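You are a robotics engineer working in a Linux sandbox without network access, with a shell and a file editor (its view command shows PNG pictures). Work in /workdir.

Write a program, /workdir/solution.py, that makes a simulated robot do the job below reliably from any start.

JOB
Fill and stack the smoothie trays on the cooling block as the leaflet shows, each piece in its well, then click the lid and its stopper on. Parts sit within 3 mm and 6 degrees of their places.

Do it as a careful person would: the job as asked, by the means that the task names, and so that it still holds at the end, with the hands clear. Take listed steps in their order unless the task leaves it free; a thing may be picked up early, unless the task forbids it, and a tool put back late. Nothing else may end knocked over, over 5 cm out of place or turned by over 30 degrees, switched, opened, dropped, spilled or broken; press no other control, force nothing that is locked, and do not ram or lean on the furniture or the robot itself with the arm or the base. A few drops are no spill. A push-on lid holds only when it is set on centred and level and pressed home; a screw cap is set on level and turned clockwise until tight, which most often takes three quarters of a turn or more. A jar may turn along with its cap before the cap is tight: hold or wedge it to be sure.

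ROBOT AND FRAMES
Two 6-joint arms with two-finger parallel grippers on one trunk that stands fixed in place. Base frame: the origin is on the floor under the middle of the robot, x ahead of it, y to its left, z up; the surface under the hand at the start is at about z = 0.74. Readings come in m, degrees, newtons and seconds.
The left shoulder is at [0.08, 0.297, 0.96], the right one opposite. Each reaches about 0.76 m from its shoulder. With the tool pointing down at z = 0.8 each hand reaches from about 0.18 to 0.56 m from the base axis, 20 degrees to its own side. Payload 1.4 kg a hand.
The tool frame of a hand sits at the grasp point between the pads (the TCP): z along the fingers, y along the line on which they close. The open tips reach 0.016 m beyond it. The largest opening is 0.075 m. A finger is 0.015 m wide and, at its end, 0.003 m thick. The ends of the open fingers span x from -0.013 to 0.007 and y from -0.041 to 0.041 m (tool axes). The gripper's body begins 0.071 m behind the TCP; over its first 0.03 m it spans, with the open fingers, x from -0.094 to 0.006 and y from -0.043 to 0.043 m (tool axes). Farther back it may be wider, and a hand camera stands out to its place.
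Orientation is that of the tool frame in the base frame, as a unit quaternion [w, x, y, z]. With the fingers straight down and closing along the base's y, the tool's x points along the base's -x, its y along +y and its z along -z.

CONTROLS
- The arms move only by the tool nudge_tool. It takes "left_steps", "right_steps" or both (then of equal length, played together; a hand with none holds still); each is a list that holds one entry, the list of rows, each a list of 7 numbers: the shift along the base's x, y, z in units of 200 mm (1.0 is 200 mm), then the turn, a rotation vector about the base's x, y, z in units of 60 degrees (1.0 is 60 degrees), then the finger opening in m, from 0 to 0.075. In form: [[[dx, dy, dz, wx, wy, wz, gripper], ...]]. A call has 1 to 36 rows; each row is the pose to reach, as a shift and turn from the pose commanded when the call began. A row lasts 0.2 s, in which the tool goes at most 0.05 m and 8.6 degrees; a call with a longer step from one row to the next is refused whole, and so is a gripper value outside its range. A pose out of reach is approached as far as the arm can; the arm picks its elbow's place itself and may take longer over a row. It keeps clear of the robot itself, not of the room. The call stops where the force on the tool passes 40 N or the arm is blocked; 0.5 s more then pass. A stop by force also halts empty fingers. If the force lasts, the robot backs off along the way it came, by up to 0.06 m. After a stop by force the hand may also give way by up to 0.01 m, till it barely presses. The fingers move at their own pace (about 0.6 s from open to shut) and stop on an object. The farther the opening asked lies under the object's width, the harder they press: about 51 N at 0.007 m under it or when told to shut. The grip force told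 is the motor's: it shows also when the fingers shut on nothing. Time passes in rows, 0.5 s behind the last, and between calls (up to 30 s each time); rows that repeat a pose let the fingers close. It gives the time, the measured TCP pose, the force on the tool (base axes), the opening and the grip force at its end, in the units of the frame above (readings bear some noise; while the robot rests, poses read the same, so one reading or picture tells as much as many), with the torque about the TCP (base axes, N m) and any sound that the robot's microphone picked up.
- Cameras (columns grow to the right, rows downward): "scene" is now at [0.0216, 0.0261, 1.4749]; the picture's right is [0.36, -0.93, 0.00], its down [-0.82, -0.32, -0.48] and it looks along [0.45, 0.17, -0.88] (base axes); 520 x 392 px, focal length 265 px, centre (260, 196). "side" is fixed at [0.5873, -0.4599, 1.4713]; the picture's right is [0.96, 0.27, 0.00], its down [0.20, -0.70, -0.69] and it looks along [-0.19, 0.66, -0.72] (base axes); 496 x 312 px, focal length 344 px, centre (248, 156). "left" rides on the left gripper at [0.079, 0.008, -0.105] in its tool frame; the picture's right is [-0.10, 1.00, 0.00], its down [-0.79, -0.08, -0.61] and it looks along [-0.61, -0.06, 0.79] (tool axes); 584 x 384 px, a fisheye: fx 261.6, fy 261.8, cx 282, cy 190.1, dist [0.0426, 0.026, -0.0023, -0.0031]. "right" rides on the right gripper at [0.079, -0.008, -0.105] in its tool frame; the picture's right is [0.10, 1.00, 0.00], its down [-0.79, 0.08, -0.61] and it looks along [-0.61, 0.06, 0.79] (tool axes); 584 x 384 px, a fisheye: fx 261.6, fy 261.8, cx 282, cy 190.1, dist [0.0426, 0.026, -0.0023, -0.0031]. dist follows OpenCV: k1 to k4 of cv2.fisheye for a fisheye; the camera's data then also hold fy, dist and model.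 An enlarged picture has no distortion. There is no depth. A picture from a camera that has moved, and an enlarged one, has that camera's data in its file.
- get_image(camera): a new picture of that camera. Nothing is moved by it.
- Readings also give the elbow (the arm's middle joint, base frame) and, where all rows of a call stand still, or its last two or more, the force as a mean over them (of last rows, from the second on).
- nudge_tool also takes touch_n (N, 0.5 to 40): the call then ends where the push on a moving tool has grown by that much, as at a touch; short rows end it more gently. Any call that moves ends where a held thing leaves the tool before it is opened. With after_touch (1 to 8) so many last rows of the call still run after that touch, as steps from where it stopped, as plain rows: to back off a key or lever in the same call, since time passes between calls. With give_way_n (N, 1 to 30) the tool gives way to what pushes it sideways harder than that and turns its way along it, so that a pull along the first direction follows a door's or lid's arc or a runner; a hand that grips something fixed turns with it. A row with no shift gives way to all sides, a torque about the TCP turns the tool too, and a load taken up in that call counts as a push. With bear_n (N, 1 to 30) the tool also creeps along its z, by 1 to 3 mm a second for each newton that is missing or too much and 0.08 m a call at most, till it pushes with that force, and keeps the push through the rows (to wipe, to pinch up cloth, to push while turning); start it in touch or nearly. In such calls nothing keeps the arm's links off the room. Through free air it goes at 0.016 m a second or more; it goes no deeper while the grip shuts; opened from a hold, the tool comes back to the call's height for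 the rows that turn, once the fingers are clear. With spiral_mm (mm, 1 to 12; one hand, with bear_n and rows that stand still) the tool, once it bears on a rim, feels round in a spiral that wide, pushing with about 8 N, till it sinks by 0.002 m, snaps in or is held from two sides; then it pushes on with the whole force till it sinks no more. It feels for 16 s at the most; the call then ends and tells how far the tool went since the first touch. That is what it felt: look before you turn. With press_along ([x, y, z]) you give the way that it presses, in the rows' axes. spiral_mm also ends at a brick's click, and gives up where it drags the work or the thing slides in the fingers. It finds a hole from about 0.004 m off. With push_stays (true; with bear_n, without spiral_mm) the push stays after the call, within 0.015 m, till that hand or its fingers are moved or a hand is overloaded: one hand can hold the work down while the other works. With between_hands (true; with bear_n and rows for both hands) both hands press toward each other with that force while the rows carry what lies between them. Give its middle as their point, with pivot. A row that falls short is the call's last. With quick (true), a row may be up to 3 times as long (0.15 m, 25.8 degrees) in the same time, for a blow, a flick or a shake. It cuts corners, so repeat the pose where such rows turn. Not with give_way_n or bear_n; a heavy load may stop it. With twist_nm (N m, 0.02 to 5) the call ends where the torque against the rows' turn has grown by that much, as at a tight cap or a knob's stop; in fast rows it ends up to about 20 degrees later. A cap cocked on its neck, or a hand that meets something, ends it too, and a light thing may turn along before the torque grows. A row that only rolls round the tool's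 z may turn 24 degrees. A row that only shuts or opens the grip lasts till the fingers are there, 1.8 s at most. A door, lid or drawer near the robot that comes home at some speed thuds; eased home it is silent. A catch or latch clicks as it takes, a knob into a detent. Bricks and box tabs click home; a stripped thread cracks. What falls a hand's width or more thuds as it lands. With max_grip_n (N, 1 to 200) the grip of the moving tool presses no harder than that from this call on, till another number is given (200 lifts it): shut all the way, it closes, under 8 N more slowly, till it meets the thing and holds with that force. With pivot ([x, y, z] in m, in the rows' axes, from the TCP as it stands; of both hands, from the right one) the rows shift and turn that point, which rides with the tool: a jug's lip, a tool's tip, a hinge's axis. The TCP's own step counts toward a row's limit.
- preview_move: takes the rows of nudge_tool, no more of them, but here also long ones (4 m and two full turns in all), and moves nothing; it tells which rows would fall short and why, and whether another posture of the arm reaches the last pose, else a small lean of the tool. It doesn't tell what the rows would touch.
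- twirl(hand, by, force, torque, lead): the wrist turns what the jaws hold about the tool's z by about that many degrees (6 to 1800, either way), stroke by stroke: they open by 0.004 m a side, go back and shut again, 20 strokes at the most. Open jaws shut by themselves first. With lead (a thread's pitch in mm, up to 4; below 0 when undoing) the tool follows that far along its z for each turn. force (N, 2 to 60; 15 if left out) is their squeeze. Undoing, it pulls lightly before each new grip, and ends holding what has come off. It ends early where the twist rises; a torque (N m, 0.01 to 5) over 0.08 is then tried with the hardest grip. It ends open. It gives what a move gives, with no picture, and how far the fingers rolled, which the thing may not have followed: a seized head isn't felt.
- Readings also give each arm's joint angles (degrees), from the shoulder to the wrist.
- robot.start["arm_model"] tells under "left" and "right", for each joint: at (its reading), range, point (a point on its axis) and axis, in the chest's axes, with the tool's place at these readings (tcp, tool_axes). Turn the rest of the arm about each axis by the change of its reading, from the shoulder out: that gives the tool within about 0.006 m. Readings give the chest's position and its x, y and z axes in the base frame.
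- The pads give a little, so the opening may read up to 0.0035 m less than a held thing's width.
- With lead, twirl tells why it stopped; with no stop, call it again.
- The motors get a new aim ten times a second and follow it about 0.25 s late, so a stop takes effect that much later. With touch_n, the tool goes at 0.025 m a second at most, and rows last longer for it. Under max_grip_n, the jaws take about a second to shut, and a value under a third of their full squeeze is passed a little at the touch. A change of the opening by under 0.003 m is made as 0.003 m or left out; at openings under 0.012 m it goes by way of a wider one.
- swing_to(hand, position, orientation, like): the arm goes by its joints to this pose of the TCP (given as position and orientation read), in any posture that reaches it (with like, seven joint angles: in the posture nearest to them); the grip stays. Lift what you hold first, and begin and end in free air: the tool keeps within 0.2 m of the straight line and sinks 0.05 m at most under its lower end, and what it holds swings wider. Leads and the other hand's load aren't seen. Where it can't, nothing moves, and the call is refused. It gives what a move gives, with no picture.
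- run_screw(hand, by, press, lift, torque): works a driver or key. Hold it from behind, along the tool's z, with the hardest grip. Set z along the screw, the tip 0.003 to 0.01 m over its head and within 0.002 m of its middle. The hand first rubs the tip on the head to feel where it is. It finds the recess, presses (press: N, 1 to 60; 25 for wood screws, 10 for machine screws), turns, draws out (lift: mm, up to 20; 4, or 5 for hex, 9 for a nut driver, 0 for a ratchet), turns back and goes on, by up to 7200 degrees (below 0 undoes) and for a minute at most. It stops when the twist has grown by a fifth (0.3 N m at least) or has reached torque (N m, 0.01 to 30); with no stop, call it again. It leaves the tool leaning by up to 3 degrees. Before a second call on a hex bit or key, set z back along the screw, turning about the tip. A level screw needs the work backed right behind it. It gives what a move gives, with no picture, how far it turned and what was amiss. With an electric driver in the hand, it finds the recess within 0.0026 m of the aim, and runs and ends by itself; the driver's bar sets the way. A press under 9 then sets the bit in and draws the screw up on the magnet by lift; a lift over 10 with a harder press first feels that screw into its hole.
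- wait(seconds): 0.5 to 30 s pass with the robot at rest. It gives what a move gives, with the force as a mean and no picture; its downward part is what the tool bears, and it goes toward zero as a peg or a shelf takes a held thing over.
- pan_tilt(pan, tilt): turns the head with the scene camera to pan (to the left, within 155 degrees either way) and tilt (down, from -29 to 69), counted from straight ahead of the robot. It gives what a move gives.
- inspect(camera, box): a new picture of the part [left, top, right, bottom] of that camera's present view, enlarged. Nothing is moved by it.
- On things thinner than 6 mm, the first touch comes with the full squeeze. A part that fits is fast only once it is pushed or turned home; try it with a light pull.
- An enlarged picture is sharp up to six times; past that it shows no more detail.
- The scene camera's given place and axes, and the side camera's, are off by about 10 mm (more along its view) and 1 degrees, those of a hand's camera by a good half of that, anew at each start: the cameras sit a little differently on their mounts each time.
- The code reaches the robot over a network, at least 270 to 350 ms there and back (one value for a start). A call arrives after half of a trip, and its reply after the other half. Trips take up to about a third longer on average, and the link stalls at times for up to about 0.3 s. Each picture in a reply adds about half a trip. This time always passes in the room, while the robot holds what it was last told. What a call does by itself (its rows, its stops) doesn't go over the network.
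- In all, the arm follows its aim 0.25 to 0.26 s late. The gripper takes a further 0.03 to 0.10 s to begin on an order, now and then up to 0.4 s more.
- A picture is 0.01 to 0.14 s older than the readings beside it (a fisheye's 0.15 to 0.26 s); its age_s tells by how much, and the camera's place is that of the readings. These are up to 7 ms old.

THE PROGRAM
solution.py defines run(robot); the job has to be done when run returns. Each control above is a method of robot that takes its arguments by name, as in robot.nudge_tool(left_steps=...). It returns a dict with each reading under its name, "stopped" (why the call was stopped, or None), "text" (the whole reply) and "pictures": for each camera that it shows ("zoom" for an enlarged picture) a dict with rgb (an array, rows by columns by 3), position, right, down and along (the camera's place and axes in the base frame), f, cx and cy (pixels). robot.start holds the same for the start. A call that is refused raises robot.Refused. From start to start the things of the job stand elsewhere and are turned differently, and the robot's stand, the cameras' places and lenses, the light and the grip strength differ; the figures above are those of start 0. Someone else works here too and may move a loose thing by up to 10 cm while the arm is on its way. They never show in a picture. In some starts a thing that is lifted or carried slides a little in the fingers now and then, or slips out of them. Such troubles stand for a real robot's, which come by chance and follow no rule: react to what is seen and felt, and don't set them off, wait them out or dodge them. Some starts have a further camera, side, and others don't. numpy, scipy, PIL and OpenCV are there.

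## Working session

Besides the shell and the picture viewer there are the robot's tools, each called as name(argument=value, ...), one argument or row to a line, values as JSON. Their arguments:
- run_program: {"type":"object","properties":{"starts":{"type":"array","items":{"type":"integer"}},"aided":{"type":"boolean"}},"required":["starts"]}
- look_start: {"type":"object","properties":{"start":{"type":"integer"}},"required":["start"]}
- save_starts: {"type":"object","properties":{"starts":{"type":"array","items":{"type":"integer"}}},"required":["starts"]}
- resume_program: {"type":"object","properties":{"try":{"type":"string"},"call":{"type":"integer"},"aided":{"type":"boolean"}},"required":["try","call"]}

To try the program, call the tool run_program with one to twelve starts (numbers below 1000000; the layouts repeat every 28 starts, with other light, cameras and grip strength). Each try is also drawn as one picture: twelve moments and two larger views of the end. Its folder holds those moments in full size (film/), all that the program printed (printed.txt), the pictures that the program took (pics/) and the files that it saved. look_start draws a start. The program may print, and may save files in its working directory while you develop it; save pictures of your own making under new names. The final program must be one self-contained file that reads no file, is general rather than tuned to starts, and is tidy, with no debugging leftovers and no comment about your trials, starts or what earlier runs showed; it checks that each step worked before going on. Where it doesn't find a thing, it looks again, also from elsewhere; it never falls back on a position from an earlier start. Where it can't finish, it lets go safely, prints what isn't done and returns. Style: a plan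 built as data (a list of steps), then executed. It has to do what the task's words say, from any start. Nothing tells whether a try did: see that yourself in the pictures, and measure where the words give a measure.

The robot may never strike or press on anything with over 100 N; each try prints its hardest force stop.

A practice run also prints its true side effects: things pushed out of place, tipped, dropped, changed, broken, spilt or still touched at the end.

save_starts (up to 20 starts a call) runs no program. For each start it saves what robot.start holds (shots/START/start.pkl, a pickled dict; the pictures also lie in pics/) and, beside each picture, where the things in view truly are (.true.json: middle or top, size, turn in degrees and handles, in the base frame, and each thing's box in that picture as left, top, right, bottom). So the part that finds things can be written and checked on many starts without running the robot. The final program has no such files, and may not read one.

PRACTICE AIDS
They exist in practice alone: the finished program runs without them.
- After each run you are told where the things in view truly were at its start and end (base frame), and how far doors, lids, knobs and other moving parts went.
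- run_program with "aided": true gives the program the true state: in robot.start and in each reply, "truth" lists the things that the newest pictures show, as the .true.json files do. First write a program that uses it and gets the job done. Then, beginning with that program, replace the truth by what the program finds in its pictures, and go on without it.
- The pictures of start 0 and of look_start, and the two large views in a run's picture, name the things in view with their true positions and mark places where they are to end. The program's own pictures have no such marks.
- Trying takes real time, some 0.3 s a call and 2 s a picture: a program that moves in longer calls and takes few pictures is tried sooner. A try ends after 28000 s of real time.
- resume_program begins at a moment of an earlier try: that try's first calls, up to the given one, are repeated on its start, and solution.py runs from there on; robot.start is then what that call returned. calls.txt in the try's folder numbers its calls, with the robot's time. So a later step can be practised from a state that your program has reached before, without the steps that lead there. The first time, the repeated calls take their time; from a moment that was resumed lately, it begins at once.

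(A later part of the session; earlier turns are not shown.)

```bash
cd /workdir; cat src/f_room.py
```

```text
# ---------------------------------------------------------------- finding things

SURE, LIKELY = 0.42, 0.35
IN_A_WELL = freedom(0.004, 0.3, 10, 0.0003)

# The lid's single outline tells its distance poorly, so its height is taken from what it lies on or is held by.
LID_TOPS = (TABLE_Z + LID_HEIGHT, USUAL_TOP["lid"], USUAL_TOP["block"] + sum(RISE.values()))
KNOWN_HEIGHT = 0.00005


@dataclass(eq=False)
class Thing:
    """support: how well the pictures bear its pose out; 0 where the pose is only reckoned."""
    kind: str
    pose: np.ndarray
    support: float = 0.0

    @property
    def place(self):
        return self.pose[:3, 3]

    @property
    def middle(self):
        return transform(self.pose, SHAPES[self.kind].middle)


def small_things(view, kinds, z, table_edge, expected=False):
    """The patches in a view that have the colour and about the outline of a small part with its middle at height z.

    A part that is expected there may be half hidden. Else the stopper has to stand alone, unlike a patch in a cloth's pattern.
    A patch counts for less if its outline is soft, as that of a shadow or of reflected light is.
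    """
    height, width = view.hidden.shape
    pixels = np.stack(np.meshgrid(np.arange(width), np.arange(height)), -1)
    points, usable = view.on_plane(pixels, z), ~view.hidden & (view.on_plane(pixels, TABLE_Z)[..., 0] > table_edge)
    scale = view.scale(points[height // 2, width // 2])
    rgb = cv2.GaussianBlur(view.rgb, (0, 0), min(0.0013 * scale, 2.5))
    tone, window = chroma(rgb) - view.cast, np.ones((max(int(0.005 * scale) | 1, 3),) * 2, np.uint8)
    contrast = cv2.morphologyEx(np.log(rgb + 8), cv2.MORPH_GRADIENT, window).max(-1)
    rival = np.min([colour_distance(tone, colour) for colour in ("grey", "wood")], 0).clip(0, 1.7)
    found = []
    for kind in kinds:
        shape, clearing = SHAPES[kind], 0.022 if kind == "stopper" and not expected else 0.008
        like = (colour_distance(tone, shape.colour) < rival) & usable
        density = cv2.GaussianBlur(like.astype(np.float32), (0, 0), 0.007 * scale)
        peaks = (density == ndimage.maximum_filter(density, int(0.025 * scale) | 1)) & (density > 0.4) & (density < 0.99)
        patch, outline = points[like], like & ~ndimage.binary_erosion(like)
        for centre in points[peaks]:
            for _ in range(3):
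                near = patch[norm(patch - centre, axis=1) < 1.2 * shape.radius + 0.003]
                centre = near.mean(0) if len(near) else centre
            if len(near) < 10 or view.shows(view.project(around(centre, 0.012))).mean() < (0.55 if expected else 1):
                continue
            along = np.linalg.eigh(np.cov(near[:, :2].T))[1][:, 1]
            pose = level(centre - shape.middle, np.arctan2(along[1], along[0]))
            covered = view.cover(shape.solids, pose)
            nearby = (norm(patch - centre, axis=1) < shape.radius + clearing).sum()
            overlap = (covered & like).sum() / (nearby + (covered & ~like).sum() - 0.5 * expected * (covered & view.hidden).sum())
            steps = contrast[outline][norm(points[outline] - centre, axis=1) < 1.2 * shape.radius + 0.003]
            if overlap > 0.25 and len(steps):
                found.append(Thing(kind, pose, overlap * min(np.percentile(steps, 15) / 0.13, 1)))
    return found


def distinct(things):
    kept = []
    for thing in sorted(things, key=support_of, reverse=True):
        if all(norm(thing.place - other.place) > 0.019 for other in kept):
            kept.append(thing)
    return kept


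def drop_of(kind, poses):
    """How far a part's lowest point lies under its origin."""
    return -(poses[..., 2, :3] @ np.vstack(BODIES[kind]).T).min(-1)


def well_seat(tray_pose, well, kind):
    return tray_pose @ frame((*WELLS[well], WELL_FLOOR_Z + drop_of(kind, np.eye(4))))


def around(place, radius):
    return circle(radius, 0, count=12)[0] + place


def apart(kind, pose, other):
    """How far a part's outskirts move between two poses."""
    shift, spin = difference(pose, other)
    return norm(shift) + SHAPES[kind].radius * norm(spin)


def resting_pose(views, thing, floors, may_lie_flat):
    """Fit a small part, lying flat on one of the floors if the pictures allow that, else toppled or leaning."""
    kind, shape = thing.kind, SHAPES[thing.kind]

    def best(places, turns, floors, loose, reach):
        starts = [frame(views[0].on_plane(views[0].project(place), floor + drop_of(kind, axes) + axes[2, :3] @ shape.middle), axes[:3, :3])
                  @ frame(-shape.middle) for place, axes, floor in product(places, turns, floors)]
        return max((fit(views, shape, start, loose, reach, slack=0.003) for start in starts), key=support_of)

    upright = turn(Z, yaw_of(thing.pose))
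    flat = best([thing.middle], [upright], floors, freedom(0.01, 0.3, 20, 0.002 if kind == "stopper" else 0.0007), 0.008)
    if may_lie_flat and flat.support > (0.66 if len(floors) == 1 else 0.72):
        return flat
    places = [thing.middle, transform(flat.pose, shape.middle)]
    sides = [upright @ turn(Z, yaw * DEG) @ turn(X, tilt * DEG)
             for yaw, tilt in product(range(0, 360, 24 if kind in ROUND else 180), TOPPLED_REST[kind])]
    toppled = best(places, sides, [np.mean(floors)], freedom(0.005, 3, 15, 0.001 + np.std(floors)), 0.006)
    if not may_lie_flat:
        return toppled
    slopes = upright @ frame(axes=rotation([0 * X, *around(0, 25 * DEG)[::3]]))
    leaning = best(places[1:], [*slopes, thing.pose, toppled.pose], [min(floors) + 0.002], freedom(0.005, 12, 20, 0.003), 0.005)
    doubts = [(flat, 0), (toppled, 0.045), (leaning, 0.16 if len(floors) == 1 else 0.07)]
    return max(doubts, key=lambda entry: entry[0].support - entry[1])[0]


def flat_pose(view, kind, guesses):
    """Fit the block, a tray or the lid from some rough poses that lie near each other, leaning if need be."""
    shape, near = SHAPES[kind], freedom(0.01, 3, 3, 0.015)
    found = max((fit([view], shape, guess, near, 0.008) for guess in guesses), key=support_of)
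    for spin in around(0, 14 * DEG)[::3] @ guesses[0][:3, :3].T:
        if found.support < 0.55:
            leaning = fit([view], shape, moved(guesses[0], spin=spin), freedom(0.02, 10, 8), 0.02)
            found = max(found, leaning, key=support_of)
    for _ in range(2):
        found = max(found, fit([view], shape, found.pose, near, 0.008), key=support_of)
    for z in LID_TOPS if kind == "lid" else ():
        if np.abs(corner_heights(found.pose) - z).max() < 0.004:
            lying = level(view.on_plane(view.project(found.pose[:3, 3]), z), yaw_of(found.pose))
            return found._replace(pose=fit([view], shape, lying, freedom(0.002, 0.1, 1, KNOWN_HEIGHT), 0.003).pose)
    return found


def holder_in(view, board):
    """The stopper's wooden ring, told from the wooden board by its dark hole."""
    cell = 0.001
    rgb, points = from_above(view, board[:3, 3], 0.17, BOARD_Z + 0.008, cell)
    radii = norm(np.mgrid[-13:14, -13:14], axis=0)
    ring = ((radii > 6.5) & (radii < 10.8)).astype(np.float32)
    match = np.pad(cv2.matchTemplate(rgb.mean(-1), ring, cv2.TM_CCOEFF_NORMED), 13)
    match *= cv2.blur(view.likeness(rgb, "wood"), (15, 15)) > 0.5
    best = np.unravel_index(match.argmax(), match.shape)
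    return [Thing("holder", level(points[best] - 0.004 * Z), match[best])] if match[best] > 0.45 else []


def corner_heights(pose):
    return transform(pose, box((*-RIM_HALF, 0), (*RIM_HALF, 0)))[..., 2]


def nested(thing, base):
    """Whether a tray lies level in the rim of the part below it."""
    offset = inv(base.pose @ frame(RISE[thing.kind] * Z)) @ thing.pose
    return np.abs(corner_heights(offset)).max() < 0.0025 and norm(offset[:2, 3]) < 0.12


class Room:
    """What stands where on the table, as the head camera sees it."""

    def __init__(self, robot):
        self.robot, self.camera = robot, Camera(robot, "scene")
        self.things, self.stacked, self.block_top = [], ["block"], USUAL_TOP["block"]
        self.board, self.block_place, self.overview, self.stack_view = None, None, None, None
        self.misalignment, self.relays, self.phantoms = np.eye(4), [], []
        self.turn_head(*HEAD_POSES[0])

    def turn_head(self, pan, tilt):
        self.robot.pan_tilt(pan=pan, tilt=tilt)
        self.head = camera_pose(self.robot.get_image(camera="scene")["pictures"]["scene"])

    @property
    def eye(self):
        return self.head @ self.misalignment

    def look(self, points):
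        return self.camera.look(self.eye, points)

    def without_leaflet(self, view):
        """Blank out the leaflet in a view, since its pictures look like the parts."""
        view.hidden = view.cover(LEAFLET[3:], frame(self.board[:3, 3]))
        return view

    def without_walls(self, view, place):
        """Blank out those walls of the stack that stand between a view's camera and a place."""
        pose = self.top.pose
        eye, spot = transform(inv(pose), [view.pose[:3, 3], place])
        for axis, side in product((0, 1), (1, -1)):
            if (side * eye[axis] > RIM_HALF[axis]) != (side * spot[axis] > RIM_HALF[axis]):
                low = np.r_[-RIM_HALF, TABLE_Z - pose[2, 3]]
                low[axis] = RIM_HALF[axis] - WALL
                view.hidden |= view.cover([tile * [side, side, 1] for tile in tiles(low, (*RIM_HALF, 0.0015))], pose)
        return view

    def all(self, *kinds):
        return [thing for thing in self.things if thing.kind in kinds]

    def the(self, kind):
        if not self.all(kind):
            raise Setback(f"the {kind} is not in sight")
        return self.all(kind)[0]

    @property
    def top(self):
        return self.the(self.stacked[-1])

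    @property
    def stack_height(self):
        return self.block_top + sum(RISE[kind] for kind in self.stacked)

    @property
    def askew(self):
        """Whether the stack stands too high, as it does when one of its trays has been knocked out of the rim below."""
        return any(corner_heights(top.pose).max() > self.stack_height + 0.003 for top in self.all(self.stacked[-1]))

    @property
    def covered(self):
        """Whether a tray or the lid lies on the stack without being part of it."""
        return any(self.on_stack(flat) for flat in self.all(*RISE) if flat is not self.top)

    def level_camera(self):
        """Correct the camera's height and tilt so that the rims lie level at their known heights."""
        rims = self.all("block", *TRAYS)
        corners = transform(np.array([rim.pose for rim in rims]), box((*-RIM_HALF, 0), (*RIM_HALF, 0)))
        heights = np.array([[USUAL_TOP[rim.kind]] for rim in rims])

        def correction(values):
            return moved(self.eye, values[0] * Z, (*values[1:], 0)) @ inv(self.eye)

        def errors(values):
            return (transform(correction(values), corners)[..., 2] - heights).ravel() / 0.0005

        values = np.zeros(3)
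        for loss in ("soft_l1", "cauchy"):
            values = least_squares(errors, values, loss=loss, x_scale=0.01).x
        self.misalignment = inv(self.head) @ correction(values) @ self.eye
        self.things = []

    def flat_guesses(self, kind, view):
        """Rough poses for the block, a tray or the lid, the likeliest first."""
        shape, stack_z = SHAPES[kind], USUAL_TOP["block"] + sum(RISE[part] for part in {kind, *self.stacked})
        guesses = [thing.pose for thing in self.all(kind)]
        if kind == "lid":
            guesses += [pose for top in self.all(self.stacked[-1]) for pose in lid_guesses(view, top.place, 0.22, stack_z)]
            guesses += [] if kind in self.stacked else lid_guesses(view, (0.45, 0.1), 0.5, USUAL_TOP[kind])
        else:
            depth = BLOCK_HEIGHT if kind == "block" else TRAY_HEIGHT
            for z in {stack_z} if kind in self.stacked else {stack_z, USUAL_TOP[kind]}:
                guesses += [match_box(view, pixels, z, depth)[0] for pixels in blobs(view.mask(shape.colour))[:2]]

        def merit(found):
            return found.support * view.shows(view.project(samples(view, shape, found.pose)[0])).mean()

        rough = [fit([view], shape, guess, freedom(0.01, 1.5, 5, 0.006), 0.012) for guess in guesses]
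        return [found.pose for found in sorted(rough, key=merit, reverse=True) if merit(found) > 0.1]

    def find_flat(self, kind, view):
        """Find the block, a tray or the lid in a view, and refine it in a closer one unless it stands as before."""
        known = self.all(kind)
        if known and known[0].support:
            again = fit([view], SHAPES[kind], known[0].pose, freedom(0.003, 0.1, 2, 0.0003), 0.004)
            if again.support > 0.3 and apart(kind, again.pose, known[0].pose) < 0.0015:
                return known
        guesses = self.flat_guesses(kind, view)
        for guess in guesses[:2]:
            close = self.without_leaflet(self.look(around(guess[:3, 3], 0.125)))
            found = flat_pose(close, kind, [guess] + [other for other in guesses if 0 < norm((other - guess)[:3, 3]) < 0.02])
            if found.support > 0.4:
                half_turn = any(found.pose[:3, 0] @ thing.pose[:3, 0] < 0 for thing in known)
                return [Thing(kind, found.pose @ turn(Z, np.pi * half_turn), found.support)]
        return []

    def find_board(self):
        """Find the board that holds the pieces."""
        rgb, points = from_above(self.overview, (0.5, 0.0), 0.45, BOARD_Z, 0.003)
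        wood = ndimage.binary_closing(self.overview.likeness(rgb, "wood") > 0.5)
        patches = [patch for patch in blobs(wood) if len(patch) > 2000]
        if patches:
            patch = min(patches, key=lambda patch: patch[:, 1].mean())
            centre, sides, degrees = cv2.minAreaRect(points[patch[:, 1], patch[:, 0], :2].astype(np.float32))
            if self.board is None or norm(np.sort(sides)[::-1] - 2 * BOARD_HALF) < 0.012:
                self.board = level((*centre, BOARD_Z), (degrees + 90 * (sides[0] < sides[1])) * DEG)
        if self.board is None:
            raise Setback("the board with the pieces is not in sight")

    @property
    def boards(self):
        """The poses and half sizes of the pieces' board and of the trays' board beside it."""
        return [(self.board, BOARD_HALF), (moved(self.board, TRAY_BOARD_OFFSET), TRAY_BOARD_HALF)]

    @property
    def table_edge(self):
        return self.board[0, 3] - BOARD_HALF[0] - BOARD_TO_TABLE_EDGE

    def floors(self, place):
        """The heights of the surfaces that a small part at this place may rest on."""
        heights = [TABLE_Z]
        slabs = [(pose, half, 0) for pose, half in self.boards]
        slabs += [(thing.pose, RIM_HALF, FLOOR_Z[thing.kind]) for thing in self.all(*FLOOR_Z)]
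        slabs += [(lid.pose, -0.015, KNOB_HEIGHT - 0.003) for lid in self.all("lid")]
        for pose, half, floor in slabs:
            local = transform(inv(pose), place)[:2]
            inside = (half - np.abs(local)).min()
            if inside > -0.035:
                heights = heights * int(inside < 0.015) + [transform(pose, (*local, floor))[2]]
        return [height for height in heights if abs(height + 0.01 - place[2]) < 0.035] or heights

    def top_up(self, pose):
        """Of a piece's two look-alike poses the one whose top faces up or, if it is toppled, the way that it fell."""
        fall = self.board[:3, :2] @ (transform(inv(self.board), pose[:3, 3])[:2] / BOARD_HALF) ** 5
        for place, way in self.relays:
            fall = way if norm(place - pose[:3, 3]) < 0.03 else fall
        return pose @ turn(X, np.pi * (pose[:3, 2] @ (fall if tilt_of(pose) > TOPPLED else Z) < 0))

    def find_small(self, view, expected=False):
        """The small parts in a view, other than those on the stack; less is made of one that a hand looked for in vain."""
        top, hidden = self.top, view.hidden
        view.hidden = (hidden | view.cover(LEAFLET[int(expected):], frame(self.board[:3, 3]))
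                       | view.cover([box((*-RIM_HALF - 0.002, TABLE_Z - top.place[2]), (*RIM_HALF + 0.002, 0))], top.pose))
        found, view.hidden = small_things(view, SMALL, BOARD_Z + 0.008, self.table_edge, expected), hidden
        for thing in found:
            height = np.mean(self.floors(thing.place)).clip(0, BOARD_Z + LID_HEIGHT) + drop_of(thing.kind, thing.pose)
            thing.pose[:3, 3] = view.on_plane(view.project(thing.place), height)
            in_vain = sum(kind == thing.kind and norm(place - thing.place) < 0.025 for kind, place in self.phantoms)
            thing.support -= max(thing.support - LIKELY, 0) * (1 - 0.35 ** in_vain)
        return found

    def spotted(self, view, thing):
        """How far from its supposed place a view shows a small part, if it shows it near there."""
        found = small_things(view, [thing.kind], thing.middle[2], self.table_edge, expected=True)
        near = [other for other in found if norm(other.middle - thing.middle) < 0.021]
        return distinct(near)[0].middle - thing.middle if near else None

    def find_on_stack(self, view):
        """The pose of the stack's top in a view, and the small parts on it: those in a well, and any that show beside them."""
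        top, found = self.top, []
        again = fit([view], SHAPES[top.kind], top.pose, freedom(0.003, 1, 2, KNOWN_HEIGHT if top.kind == "lid" else None), 0.004)
        pose = again.pose if again.support > 0.25 else top.pose
        view.hidden = hidden = view.hidden | ~view.cover([box((*-RIM_HALF + WALL, 0), (*RIM_HALF - WALL, 0))], pose)
        for well in WELLS if top.kind in TRAYS else ():
            middle = transform(pose, around((*WELLS[well], WELL_FLOOR_Z + 0.012), 0.005))
            kind = min(PIECES, key=lambda kind: np.median(view.unlikeness(view.sample(view.project(middle)[None]), kind)))
            piece = fit([view], SHAPES[kind], well_seat(pose, well, kind), IN_A_WELL, 0.005)
            if piece.support > LIKELY and well.startswith("long") == (kind in LONG):
                found.append(Thing(kind, piece.pose, 1 + piece.support))
        seated = view.cover([transform(thing.pose, 1.12 * BODIES[thing.kind][0]) for thing in found])
        view.hidden, kinds = hidden | seated, {"block": (), "lid": ("stopper",)}.get(top.kind, PIECES)
        found += small_things(view, kinds, pose[2, 3] + FLOOR_Z[top.kind] + 0.009, self.table_edge, expected=True)
        view.hidden = hidden
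        return pose, found

    def on_stack(self, thing):
        local = transform(inv(self.top.pose), thing.place)
        return (np.abs(local[:2]) < RIM_HALF).all() and local[2] > WELL_FLOOR_Z

    def sits(self, kind, seat, strictness):
        """Whether a piece of this kind lies flat in its seat on top of the stack; in doubt a closer look decides.

        With a strictness of 0 it only has to be in place; towards 1 it also needs room to slide as the stack is built.
        """
        def fits(view):
            found = fit([view], SHAPES[kind], seat, IN_A_WELL, 0.005)
            shift, spin = difference(found.pose, seat)
            return (found.support > (0.38 if strictness else 0.32) and norm(shift) < 0.0023 - 0.0011 * strictness
                    and (kind in ROUND or abs(spin[2]) < (9 - 3 * strictness) * DEG))

        there = any(norm(thing.place - seat[:3, 3]) < 0.012 for thing in self.all(kind))
        return there and (fits(self.stack_view) or fits(self.look(around(seat[:3, 3], 0.03))))

    def follow_stack(self):
        """Find the top of the stack again, and move along with it what is known to lie on it."""
        top = self.top
        for found in self.find_flat(top.kind, self.look(around(top.place, 0.25))):
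            motion, top.support = found.pose @ inv(top.pose), found.support
            for thing in list(filter(self.on_stack, self.things)):
                thing.pose = motion @ thing.pose

    def survey_flats(self, clicked=()):
        """With the arms out of the way, find the trays, the lid and the stack's top. A tray that stands askew has to come off again."""
        view = self.overview = self.look(box((0.24, -0.4, TABLE_Z), (0.75, 0.84, BOARD_Z + TRAY_HEIGHT)))
        if self.board is None:
            pixels = view.project(TABLE_FRONT)
            view.cast = self.camera.cast = commonest_tone(chroma(view.sample(pixels[None])[0][view.shows(pixels)]), view.cast)
        self.find_board()
        self.without_leaflet(view)
        flats = [thing for kind in RISE if kind not in self.stacked for thing in self.find_flat(kind, view)]
        top = [Thing(thing.kind, thing.pose) for thing in self.all(self.stacked[-1])]
        over = [thing for thing, base in product(flats, top) if norm(thing.place - base.place) < 0.1]
        if over and (nested(over[0], top[0]) if over[0].kind in TRAYS else over[0].kind in clicked):
            self.stacked.append(over[0].kind)
            self.things = flats
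        else:
            self.things = flats + (top if over else self.find_flat(self.stacked[-1], view) or top)
        for block in self.all("block"):
            self.block_place, self.block_top = block.place, corner_heights(block.pose).max()
        if self.stacked[-1] in TRAYS and self.askew and not self.covered:
            upper = self.the(self.stacked.pop())
            self.things.append(Thing(self.stacked[-1], level((*upper.place[:2], self.stack_height), yaw_of(upper.pose))))

    def survey_small(self):
        """Find the pieces, the stopper and its holder: on the board, and wherever else one seems to lie."""
        found = [thing for thing in distinct(self.find_small(self.overview)) if thing.support > LIKELY]
        views = [self.look(box((-0.13, -0.2, 0), (0.13, 0.2, 0)) + self.board[:3, 3] + ahead * X) for ahead in (-0.09, 0.11)]
        holders = [holder for view in views for holder in holder_in(view, self.board)]
        for place in [thing.place for thing in found] + [place for place, _ in self.relays[-1:]]:
            if not any(view.shows(view.project(around(place, 0.02))).all() for view in views):
                views.append(self.look(around(place, 0.13)))
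        for thing in found:
            thing.support *= 0.6
        self.stack_view = self.look(around(self.top.place - 0.01 * Z, 0.115))
        self.top.pose, on_stack = self.find_on_stack(self.stack_view)
        found += holders + [thing for view in views for thing in self.find_small(view)] + on_stack
        self.things += distinct([thing for thing in found if thing.support > LIKELY])

    def search(self, kind):
        """Look for a part all over the table, patch by patch and with the head turned other ways."""
        best = []
        for pan, tilt in HEAD_POSES[::-1]:
            self.turn_head(pan, tilt)
            found = []
            for left, top in product((0, 150, 300), (30, 180)) if kind in SMALL else ():
                found += self.find_small(self.camera.enlarge(self.eye, (left, top, left + 220, top + 166)))
            if kind not in SMALL:
                found += self.find_flat(kind, self.without_leaflet(self.camera.enlarge(self.eye, (0, 0, 520, 392))))
            best = distinct([thing for thing in found if thing.kind == kind and thing.support > SURE])[:1] or best
        return best
```

```bash
cd /workdir; ls runs/077_start78455 | head -20; cat tools/t70.py; cat tools/t71.py; cat tools/t50.py; ls -d runs/077*; tail -5 runs/077_start68648/printed.txt
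```

```text
calls.txt
film
film.png
pics
printed.txt
solution.py
import numpy as np,sys
W={"middle": (0, 0), "r1": (-0.052, 0.027), "r2": (0.052, -0.027),"l1": (0.050, 0.029), "l2": (-0.050, -0.029)}
def R(a):a=np.radians(a);return np.array([[np.cos(a),-np.sin(a)],[np.sin(a),np.cos(a)]])
def check(name,txt):
    """txt: 'kind x y z yaw; ...' in mm; kinds B(lock) Y G P b a d n"""
    T=[(w[0],np.array(list(map(float,w[1:])))) for w in (s.split() for s in txt.split(';'))]
    F={k:v for k,v in T if k in 'BYGP'};out=[]
    for k,v in T:
        if k in 'BYGP':continue
        t=F[min('YGP',key=lambda q:abs(F[q][2]-2-v[2]))];lv=[q for q in 'YGP' if F[q] is t][0]
        loc=R(-t[3])@(v[:2]-t[:2]);w=min(W,key=lambda w:np.linalg.norm(loc-np.array(W[w])*1e3))
        yaw=abs((v[3]-t[3]+90)%180-90)*(k in 'dn')
        fb=R(-F['B'][3])@(v[:2]-F['B'][:2]);eb=min(np.linalg.norm(fb-np.array(W[q])*1e3) for q in W)
        out.append((np.linalg.norm(loc-np.array(W[w])*1e3),eb,yaw,lv+k+w))
    o=max(out);print(name,'own max %.1f %s'%(o[0],o[3]),'block max %.1f'%max(x[1] for x in out),'yaw',max(x[2] for x in out),'trays',[round(float(np.linalg.norm(F[q][:2]-F['B'][:2])),1) for q in 'YGP'],sorted(x[3][:2]+x[3][2] for x in out))
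from t50 import *
def last_views(d):
    """last head view of each tray at the zoom used for the stack view"""
    Zs=[j for j in zooms(d) if j['head']];end=Zs[-1];mid=lambda j:np.array([260-j['cx'],196-j['cy']])/j['f'];G={k:[] for k in TRAYS}
    for j in Zs:
        if .8<j['f']/end['f']<1.02 and norm(mid(j)-mid(end))<.09 and np.allclose(j['along'],end['along'],atol=.01):
            rgb=load(j)['rgb'][130:290:4,190:330:4].astype(np.float32);t=chroma(rgb)-np.array([-.055,.04])
            share=[(colour_distance(t,SHAPES[q].colour)<2).mean() for q in TRAYS]
            if max(share)>.35:G[TRAYS[np.argmax(share)]].append(j)
    out={}
    for k,v in G.items():
        if v:f=np.median(sorted(j['f'] for j in v)[-5:]);out[k]=[j for j in v if j['f']>.975*f][-1]
    return out
if __name__=='__main__':
    ims=[]
    for d in sorted(glob.glob(f'/workdir/runs/{sys.argv[1]}_*')):
        d=os.path.basename(d);o=last_views(d);print(d,{k:j['n'] for k,j in o.items()})
        for k in TRAYS:
            im=tile(o[k],.62) if k in o else np.zeros((243,322,3),np.uint8);cv2.putText(im,d[9:],(250,16),0,.55,(0,0,255),2);ims.append(im)
    sheet(ims,6)
from t19 import *
import json,os
def zooms(d):
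    out=[]
    for f in sorted(glob.glob(f'/workdir/runs/{d}/pics/*_zoom.json'),key=lambda s:int(os.path.basename(s).split('_')[0])):
        j=json.load(open(f));j['n']=int(os.path.basename(f).split('_')[0]);j['file']=f[:-4]+'png';j['head']=j['position'][2]>1.4;out.append(j)
    return out
def load(j):return dict(j,rgb=cv2.imread(j['file'])[...,::-1].copy())
def proj(j,p):
    v=np.atleast_2d(p)-j['position'];return np.c_[v@j['right'],v@j['down']]/(v@j['along'])[:,None]*j['f']+[j['cx'],j['cy']]
def sheet(ims,cols,out='/workdir/v/a.png'):
    h=max(i.shape[0] for i in ims);w=max(i.shape[1] for i in ims);S=np.zeros((h*-(-len(ims)//cols),w*cols,3),np.uint8)
    for k,i in enumerate(ims):S[k//cols*h:k//cols*h+i.shape[0],k%cols*w:k%cols*w+i.shape[1]]=i
    cv2.imwrite(out,S)
def tile(j,scale=.5):
    im=cv2.resize(cv2.imread(j['file']),None,fx=scale,fy=scale,interpolation=cv2.INTER_AREA);cv2.putText(im,str(j['n']),(3,14),0,.5,(0,0,0),3);cv2.putText(im,str(j['n']),(3,14),0,.5,(0,255,255),1);return im
def stackviews(d,place):
    Z_=[j for j in zooms(d) if j['head']];out=[]
    for j in Z_:
        u=proj(j,place)[0];sc=j['f']/norm(np.subtract(place,j['position']))
        if 1300<sc<2400 and abs(u[0]-260)<70 and abs(u[1]-210)<110:out.append(j)
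    return out
runs/077_start68648
runs/077_start70049
runs/077_start71450
runs/077_start72851
runs/077_start74252
runs/077_start75653
runs/077_start77054
runs/077_start78455
runs/077_start79856
runs/077_start81257
runs/077_start82658
runs/077_start84059
date in the yellow tray (long 2): the date is no longer where it was
pink tray on the green tray: the left arm did not get there: stopped in row 14 (left hand): the held thing left the tool; the commanded pose is now the measured one
All steps are done.
```

```bash
cd /workdir; tools/r tools/t71.py 077; grep -n "spotted\|small_things\|find_small\|distinct(" src/*.py
```

```text
077_start68648 {'yellow tray': 346, 'green tray': 390, 'pink tray': 1061}
077_start70049 {'yellow tray': 462, 'green tray': 787, 'pink tray': 1268}
077_start71450 {'yellow tray': 380, 'green tray': 652, 'pink tray': 1125}
077_start72851 {'yellow tray': 435, 'green tray': 758, 'pink tray': 1221}
077_start74252 {'yellow tray': 334, 'green tray': 757, 'pink tray': 1067}
077_start75653 {'yellow tray': 324, 'green tray': 638, 'pink tray': 1034}
077_start77054 {'yellow tray': 340, 'green tray': 777, 'pink tray': 1146}
077_start78455 {'yellow tray': 498, 'green tray': 2154}
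077_start79856 {'yellow tray': 384, 'green tray': 846, 'pink tray': 1208}
077_start81257 {'yellow tray': 394, 'green tray': 868, 'pink tray': 1262}
077_start82658 {'yellow tray': 368, 'green tray': 692, 'pink tray': 1116}
077_start84059 {'yellow tray': 465, 'green tray': 749, 'pink tray': 1107}
src/f_room.py:28:def small_things(view, kinds, z, table_edge, expected=False):
src/f_room.py:66:def distinct(things):
src/f_room.py:314:    def find_small(self, view, expected=False):
src/f_room.py:319:        found, view.hidden = small_things(view, SMALL, BOARD_Z + 0.008, self.table_edge, expected), hidden
src/f_room.py:327:    def spotted(self, view, thing):
src/f_room.py:329:        found = small_things(view, [thing.kind], thing.middle[2], self.table_edge, expected=True)
src/f_room.py:331:        return distinct(near)[0].middle - thing.middle if near else None
src/f_room.py:347:        found += small_things(view, kinds, pose[2, 3] + FLOOR_Z[top.kind] + 0.009, self.table_edge, expected=True)
src/f_room.py:401:        found = [thing for thing in distinct(self.find_small(self.overview)) if thing.support > LIKELY]
src/f_room.py:411:        found += holders + [thing for view in views for thing in self.find_small(view)] + on_stack
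src/f_room.py:412:        self.things += distinct([thing for thing in found if thing.support > LIKELY])
src/f_room.py:421:                found += self.find_small(self.camera.enlarge(self.eye, (left, top, left + 220, top + 166)))
src/f_room.py:424:            best = distinct([thing for thing in found if thing.kind == kind and thing.support > SURE])[:1] or best
src/h_skills.py:131:            shift = room.spotted(room.without_walls(view, thing.place), thing)
src/h_skills.py:198:        head_views = [view for view in head_views if room.spotted(view, thing) is not None]
src/h_skills.py:462:                seen = room.find_small(arm.look(around(place, 0.15)), expected=True)
src/h_skills.py:464:        room.things = distinct(found + room.things)
src/h_skills.py:472:            found = distinct(room.find_on_stack(arm.look(around(room.top.place, 0.115)))[1])
```

View /workdir/v/a.png

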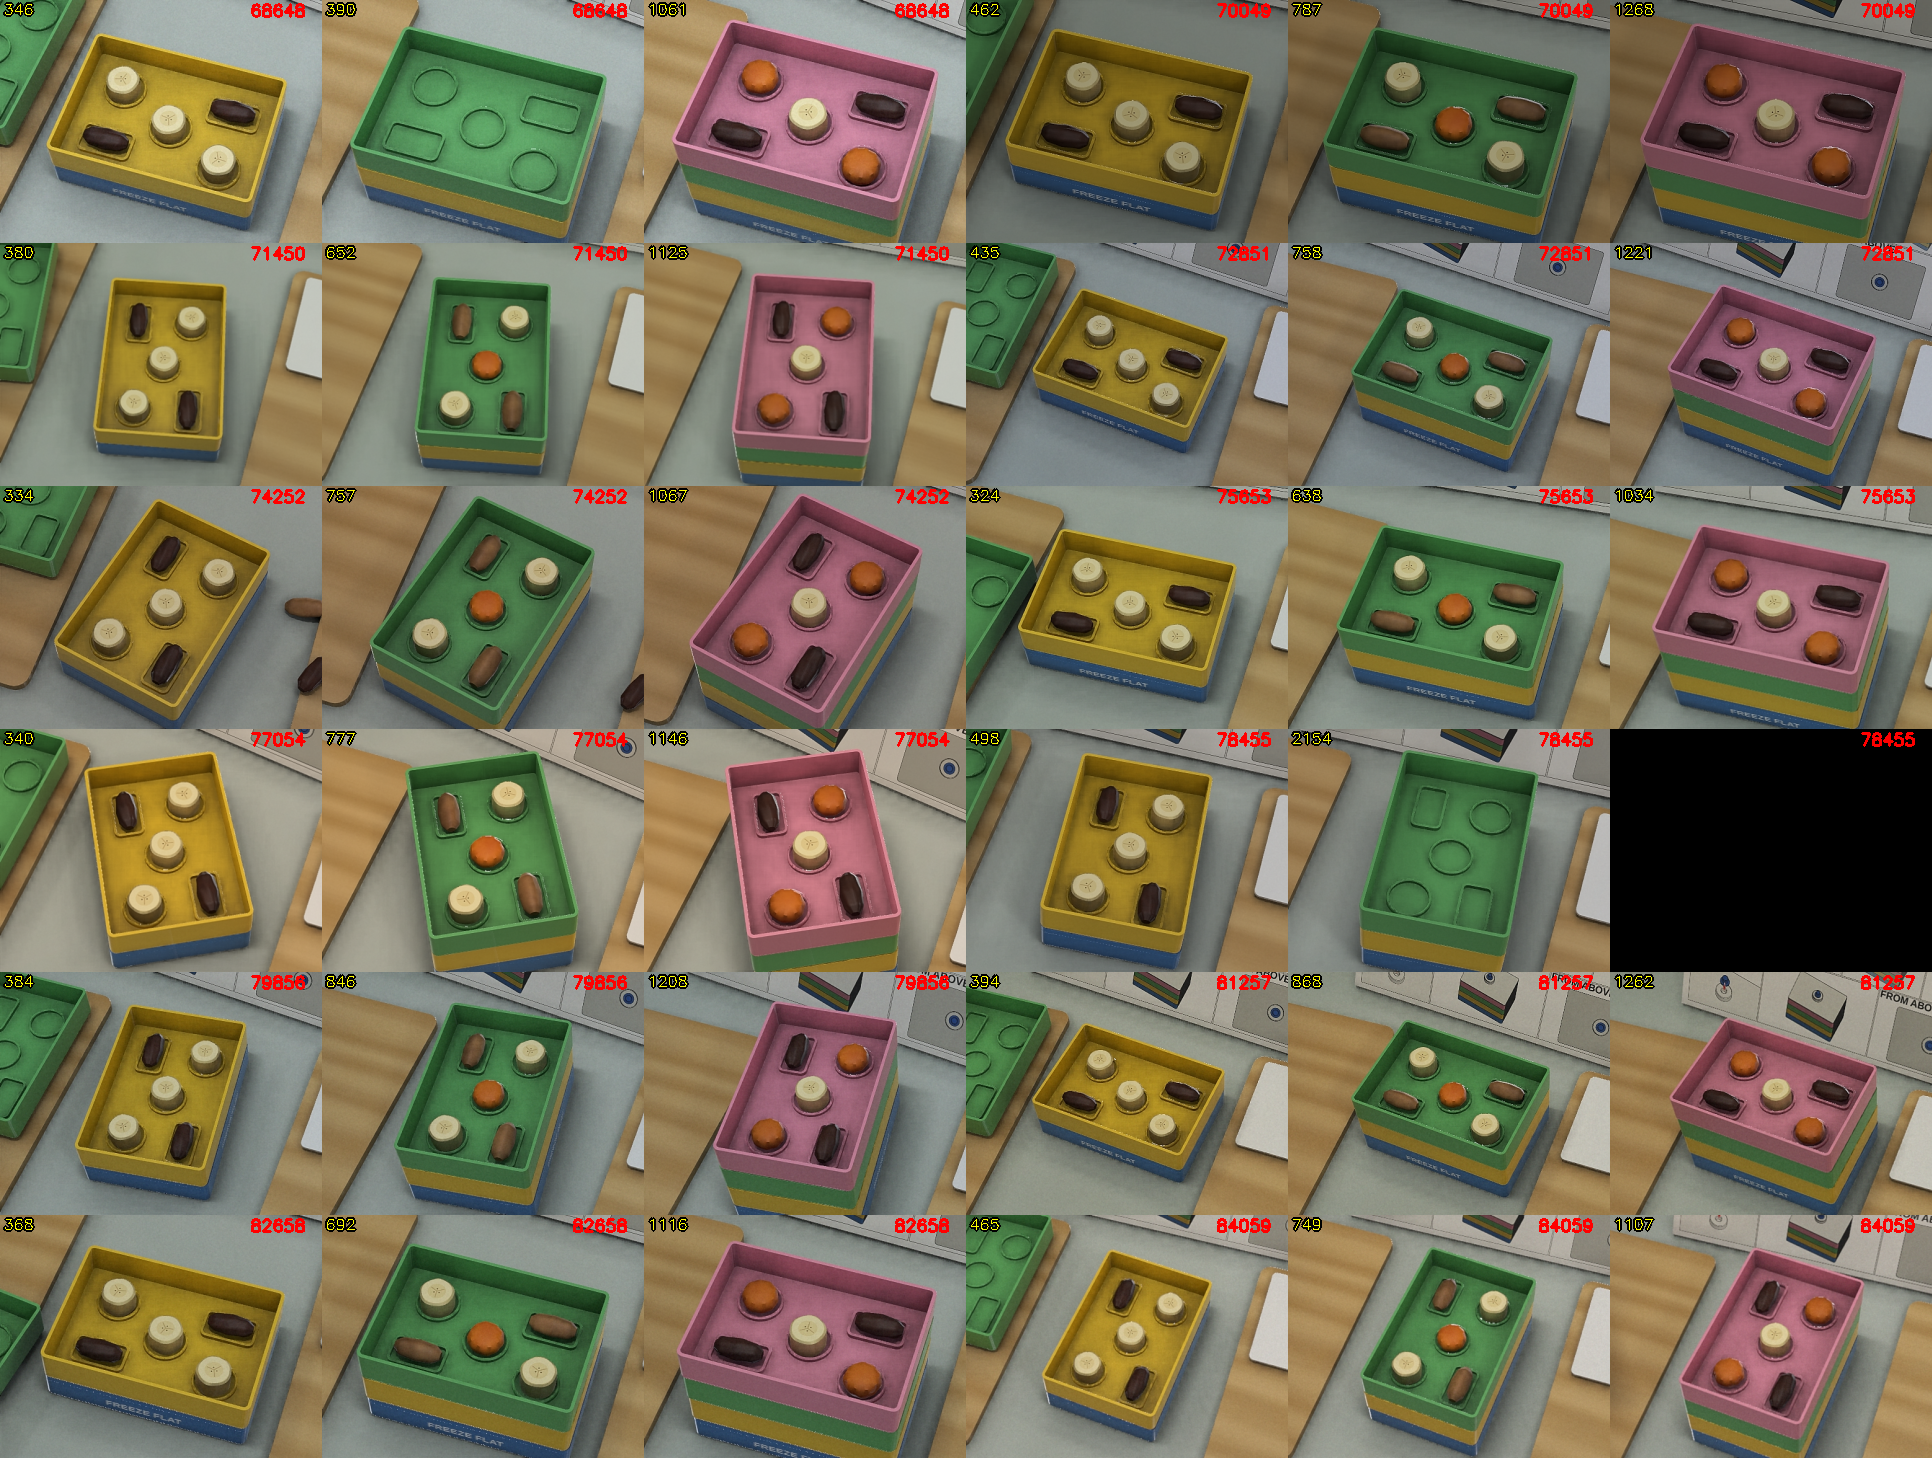

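```bash
cd /workdir; sed -n 105,215p src/h_skills.py; sed -n 450,480p src/h_skills.py; grep -n "class View" -A75 src/c_vision.py; grep -n "radius\|class Shape" src/b_parts.py; ls -la --time-style=full-iso runs/077_start68648/printed.txt runs/077_start84059/printed.txt runs/076*/printed.txt | head -20; ls -la --time-style=full-iso solution_077.py
```

```text
                    view.cast = arm.camera.cast = cast_like(view, self.room.overview)
                    cast_known = True
                found = Fit(thing.pose, 0, None)
                for shift in (0 * X, *around(0, 0.025)[::2]):
                    if found.support < 0.55:
                        again = fit([view], SHAPES[kind], moved(thing.pose, shift), freedom(0.02, 5, 5), 0.025)
                        found = max(found, again, key=support_of)
                if found.support > 0.4:
                    arm.calibration.learn(arm.links, inv(view.pose) @ found.pose, thing.pose, SIGHTING_ERROR + 9 * found.covariance)

    def stand_by(self):
        """Take the held thing to the side of the stack."""
        grasp, arm = self.held, self.held.arm
        aside = self.room.top.place - ARM_BASES[arm.side]
        joints = np.array([0, 33, 85, 62, 0, 0]) * DEG
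        joints[AZIMUTH] = np.arctan2(aside[1], aside[0]) + (42 if arm.side == "left" else -42) * DEG
        joints[ROLL] = arm.motors[ROLL]
        terrain, points = Terrain(self.room), np.vstack([hand_points(arm.gap), grasp.load])
        lift = terrain.lift_needed(arm.calibration.tool(joints), points) + 0.025
        self.travel(arm, raised(joints, max(lift, 0)), terrain, [grasp.load])

    def sight(self, arm, thing, other_views=()):
        """A resting thing's pose as the arm's own camera sees it."""
        room, shape = self.room, SHAPES[thing.kind]
        view = arm.look(around(thing.place, shape.radius + 0.024))
        if thing.kind in SMALL:
            shift = room.spotted(room.without_walls(view, thing.place), thing)
            thing.pose = thing.pose if shift is None else moved(thing.pose, shift)
            may_lie_flat = thing.kind not in LONG or all(norm(thing.place - place) > 0.018 for place in self.felt_thin)
            found = resting_pose([view, *other_views], thing, room.floors(thing.place), may_lie_flat)
            if found.support < (0.55 if shift is None else 0.35):
                room.phantoms.append((thing.kind, thing.place))
                raise Setback(f"the {thing.kind} is no longer where it was")
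        else:
            found = fit([view], shape, thing.pose, freedom(0.004, 0.7, 1), 0.008)
            if found.support < (0.22 if thing is room.top else 0.35):
                raise Setback(f"the {thing.kind} does not look as it did")
        return room.top_up(found.pose) if thing.kind in PIECES else found.pose

    def check_hold(self):
        """Measure with the hand camera how the held thing lies in the fingers. Returns the view."""
        grasp, arm, kind = self.held, self.held.arm, self.held.thing.kind
        place = transform(arm.tool, grasp.point)
        view = arm.look(around(place, SHAPES[kind].radius + 0.015))
        if kind in PIECES:
            self.room.without_walls(view, place)
        eye, view.pose = view.pose, inv(arm.tool) @ view.pose
        found = fit([view], SHAPES[kind], inv(grasp.hold), PLAY[kind], 0.006 if kind in SMALL else 0.012)
        if found.support < 0.3:
            grasp.onward = None
            raise Setback(f"the {kind} is not in the hand as it should be")
        grasp.hold, view.pose = inv(found.pose), eye
        return view

    def watch_hold(self):
        """Measure with the head where the held tray or lid is, which also takes up what the arm is off by."""
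        self.check_hold()
        grasp, thing = self.held, self.held.thing
        expected = grasp.arm.tool @ inv(grasp.hold)
        view = self.room.look(around(expected[:3, 3] - 0.015 * Z, 0.125))
        found = fit([view], SHAPES[thing.kind], expected, freedom(0.003, 1, 1.5, KNOWN_HEIGHT if thing.kind == "lid" else 0.002), 0.008)
        if found.support > 0.25:
            grasp.hold = inv(found.pose) @ grasp.arm.tool
        return view, grasp.arm.tool @ inv(grasp.hold)

    def choose(self, things, seat):
        """The handiest grasp on any of some things."""
        grasps = []
        for thing in sorted(things, key=lambda thing: norm(thing.place - self.room.top.place)):
            terrain, tries = Terrain(self.room, thing), sum(norm(pose[:3, 3] - thing.place) < 0.03 for pose in self.tried)
            for arm in self.arms:
                grasps.append(best_grasp(arm, terrain, thing, seat, self.tried))
                grasps[-1].cost += 2 * tries
                if grasps[-1].cost < 2.5:
                    return grasps[-1]
        best = min(grasps, key=lambda grasp: grasp.cost)
        if np.isinf(best.cost):
            raise Setback(f"no {best.thing.kind} is within reach")
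        return best

    def choose_roughly(self, things, seat):
        """A first grasp on things seen from afar, which may lie higher than they seem to."""
        for _ in range(3):
            with suppress(Setback):
                return self.choose(things, seat)
            for thing in things:
                thing.pose = moved(thing.pose, 0.006 * unit(self.room.eye[:3, 3] - thing.place))
        return self.choose(things, seat)

    def approach(self, grasp, seat):
        """Hover over a thing and look at it again from close by, till the grasp planned from there holds good."""
        room, thing, failed = self.room, grasp.thing, self.tried
        head_views = [room.without_walls(room.look(around(thing.place, 0.03)), thing.place)] if thing.kind in SMALL else []
        head_views = [view for view in head_views if room.spotted(view, thing) is not None]
        for attempt in range(4):
            arm, planned, grasp.arm.opening = grasp.arm, grasp, grasp.opening
            self.tried = [*failed, planned.pose]
            self.hover(arm, planned.pose)
            thing.pose = self.sight(arm, thing, head_views)
            grasp = best_grasp(arm, Terrain(self.room, thing), thing, seat, failed, planned.pose, 1 + 2 * attempt)
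            shift, spin = difference(grasp.pose, planned.pose)
            if grasp.cost > planned.cost + 10:
                grasp = self.choose([thing], seat)
            elif norm(shift) < 0.012 and norm(spin) < (20 + 5 * attempt) * DEG:
                return grasp
        raise Setback(f"no steady grasp was found for the {thing.kind}")

    def grip_fault(self, grasp):
        """What the shut fingers' gap and force show to be amiss. A long piece on its side looks flat, but is thinner."""
        arm, thing = grasp.arm, grasp.thing
        if thing.kind == "stopper" and arm.gap > 0.016:
            return step.onto in room.stacked
        strictness = 0 if was_done else max(1 - 0.2 * self.misses, 0.2)
        return was_done if room.covered else room.sits(step.part, seat_of(step, room.top.pose), strictness)

    def search(self, kind):
        """Look for a missing part with the head turned other ways, then with the hand cameras behind the stack."""
        room, found = self.room, self.room.search(kind)
        for arm, way in product(self.arms, around(0, 0.13)[::3]) if kind in SMALL else ():
            if not found:
                place = (room.top.place + way) * [1, 1, 0] + BOARD_Z * Z
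                self.survey()
                self.travel(arm, raised(self.vantage(arm, place, 0), 0.13), Terrain(room))
                seen = room.find_small(arm.look(around(place, 0.15)), expected=True)
                found = [thing for thing in seen if thing.kind == kind and thing.support > SURE and norm(thing.place - place) < 0.16]
        room.things = distinct(found + room.things)
        return [thing for thing in found if thing in room.things]

    def look_into_stack(self):
        """Look behind the top tray's walls, where the head does not see, with a hand camera."""
        room, arm = self.room, self.arms[0]
        for roll in (-90, 90):
            self.travel(arm, self.vantage(arm, room.top.place + 0.02 * Z, roll * DEG), Terrain(room))
            found = distinct(room.find_on_stack(arm.look(around(room.top.place, 0.115)))[1])
            room.things += [thing for thing in found if all(norm(thing.place - other.place) > 0.019 for other in room.all(*PIECES))]

    def fetch(self, plan, todo):
        """Pick up the part for the next step, but before that any piece that lies astray on the stack."""
        room, top = self.room, self.room.top
        seats = {step: seat_of(step, top.pose) for step in plan if step.onto == top.kind}
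        taken = [(step.part, seat[:3, 3]) for step, seat in seats.items() if step.well and step not in todo]

24:class View:
25-    """An enlarged (distortion-free) picture, its camera's pose and the table's colour in that camera."""
26-
27-    def __init__(self, picture, pose, cast):
28-        self.rgb = cv2.GaussianBlur(picture["rgb"].astype(np.float32), (0, 0), 0.7)
29-        self.focal = picture["f"]
30-        self.centre = np.array([picture["cx"], picture["cy"]]) - 0.5
31-        self.pose = pose
32-        self.cast = cast
33-        self.hidden = np.zeros(self.rgb.shape[:2], bool)
34-
35-    def project(self, points):
36-        local = transform(inv(self.pose), points)
37-        return local[..., :2] / np.maximum(local[..., 2:], 0.005) * self.focal + self.centre
38-
39-    def rays(self, pixels):
40-        flat = (np.asarray(pixels, float) - self.centre) / self.focal
41-        return np.concatenate([flat, np.ones_like(flat[..., :1])], -1) @ self.pose[:3, :3].T
42-
43-    def on_plane(self, pixels, z):
44-        rays = self.rays(pixels)
45-        return self.pose[:3, 3] + rays * (z - self.pose[2, 3]) / rays[..., 2:]
46-
47-    def scale(self, point):
48-        """Pixels per metre at a point."""
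49-        return self.focal / max(transform(inv(self.pose), point)[2], 0.03)
50-
51-    def shows(self, pixels):
52-        height, width = self.hidden.shape
53-        columns, rows = np.round(pixels).astype(int).T
54-        inside = (columns > 2) & (rows > 2) & (columns < width - 3) & (rows < height - 3)
55-        return inside & ~self.hidden[rows.clip(0, height - 1), columns.clip(0, width - 1)]
56-
57-    def sample(self, pixels):
58-        return cv2.remap(self.rgb, pixels.astype(np.float32), None, cv2.INTER_LINEAR, borderMode=cv2.BORDER_REPLICATE)
59-
60-    def likeness(self, rgb, colour):
61-        return closeness(colour_distance(chroma(rgb) - self.cast, colour))
62-
63-    def unlikeness(self, rgb, colour):
64-        """The distance from a colour, counting less in deep shadow."""
65-        if colour == "dark":
66-            return np.zeros(rgb.shape[:-1])
67-        return colour_distance(chroma(rgb) - self.cast, colour) / np.hypot(1, 45 / (rgb.mean(-1) + 8))
68-
69-    def mask(self, colour, blur=0.8):
70-        return (self.likeness(cv2.GaussianBlur(self.rgb, (0, 0), blur), colour) > 0.5) & ~self.hidden
71-
72-    def cover(self, solids, pose=np.eye(4)):
73-        """The pixels that convex solids at this pose take up."""
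74-        covered = np.zeros(self.hidden.shape, np.uint8)
75-        for solid in solids:
76-            pixels = np.round(self.project(transform(pose, solid)).clip(-3e4, 3e4)).astype(np.int32)
77-            cv2.fillConvexPoly(covered, cv2.convexHull(pixels), 1)
78-        return covered > 0
79-
80-
81-def outline_samples(view, solids, pose, spacing):
82-    """Points along the joint outline of convex solids, with their outward normals in the picture."""
83-    hulls = []
84-    for solid in solids:
85-        corners = transform(pose, solid)
86-        pixels = view.project(corners)
87-        order = cv2.convexHull(pixels.astype(np.float32), returnPoints=False)[:, 0]
88-        sides = np.roll(pixels[order], -1, 0) - pixels[order]
89-        hulls.append((corners[order], pixels[order], unit(sides[:, ::-1] * [1, -1]), norm(sides, axis=1)))
90-    points, normals = [], []
91-    for hull in hulls:
92-        corners, _, outward, lengths = hull
93-        ends = np.cumsum(lengths)
94-        marks = np.arange(0, ends[-1], max(spacing * view.scale(pose[:3, 3]), 1.5))
95-        side = np.searchsorted(ends, marks, "right")
96-        share = ((ends[side] - marks) / lengths[side])[:, None]
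97-        spots = corners[side] * share + np.roll(corners, -1, 0)[side] * (1 - share)
98-        free = np.ones(len(spots), bool)
99-        for other in hulls:
33:class Shape:
36:    radius: float
67:    return profile + [(radius, -z) for radius, z in profile if z]
89:KNOB_RINGS = [circle(radius, z, count=60) for radius, z in ((KNOB_RADIUS, -KNOB_HEIGHT), (KNOB_RADIUS, -0.0014), (0.0176, 0), (0.0073, 0))]
-rw-r--r-- 1 agent agent 271 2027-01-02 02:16:07.403600161 +0000 runs/076_start51836/printed.txt
-rw-r--r-- 1 agent agent  20 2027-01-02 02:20:47.371613545 +0000 runs/076_start53237/printed.txt
-rw-r--r-- 1 agent agent  20 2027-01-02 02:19:00.279608425 +0000 runs/076_start54638/printed.txt
-rw-r--r-- 1 agent agent  20 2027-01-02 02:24:06.783623078 +0000 runs/076_start56039/printed.txt
-rw-r--r-- 1 agent agent 157 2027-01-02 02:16:54.419602408 +0000 runs/076_start57440/printed.txt
-rw-r--r-- 1 agent agent  20 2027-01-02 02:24:14.299623437 +0000 runs/076_start58841/printed.txt
-rw-r--r-- 1 agent agent 170 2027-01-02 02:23:53.843622459 +0000 runs/076_start60242/printed.txt
-rw-r--r-- 1 agent agent  20 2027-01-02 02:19:26.539609681 +0000 runs/076_start61643/printed.txt
-rw-r--r-- 1 agent agent  89 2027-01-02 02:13:49.007593544 +0000 runs/076_start63044/printed.txt
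-rw-r--r-- 1 agent agent 349 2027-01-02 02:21:52.627616664 +0000 runs/076_start64445/printed.txt
-rw-r--r-- 1 agent agent  20 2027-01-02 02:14:22.059595124 +0000 runs/076_start65846/printed.txt
-rw-r--r-- 1 agent agent 212 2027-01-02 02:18:08.275605939 +0000 runs/076_start67247/printed.txt
-rw-r--r-- 1 agent agent 254 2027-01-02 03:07:17.723746941 +0000 runs/077_start68648/printed.txt
-rw-r--r-- 1 agent agent 181 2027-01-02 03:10:17.411755531 +0000 runs/077_start84059/printed.txt
-rw-r--r-- 1 agent agent 114531 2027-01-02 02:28:42.372298332 +0000 solution_077.py
```

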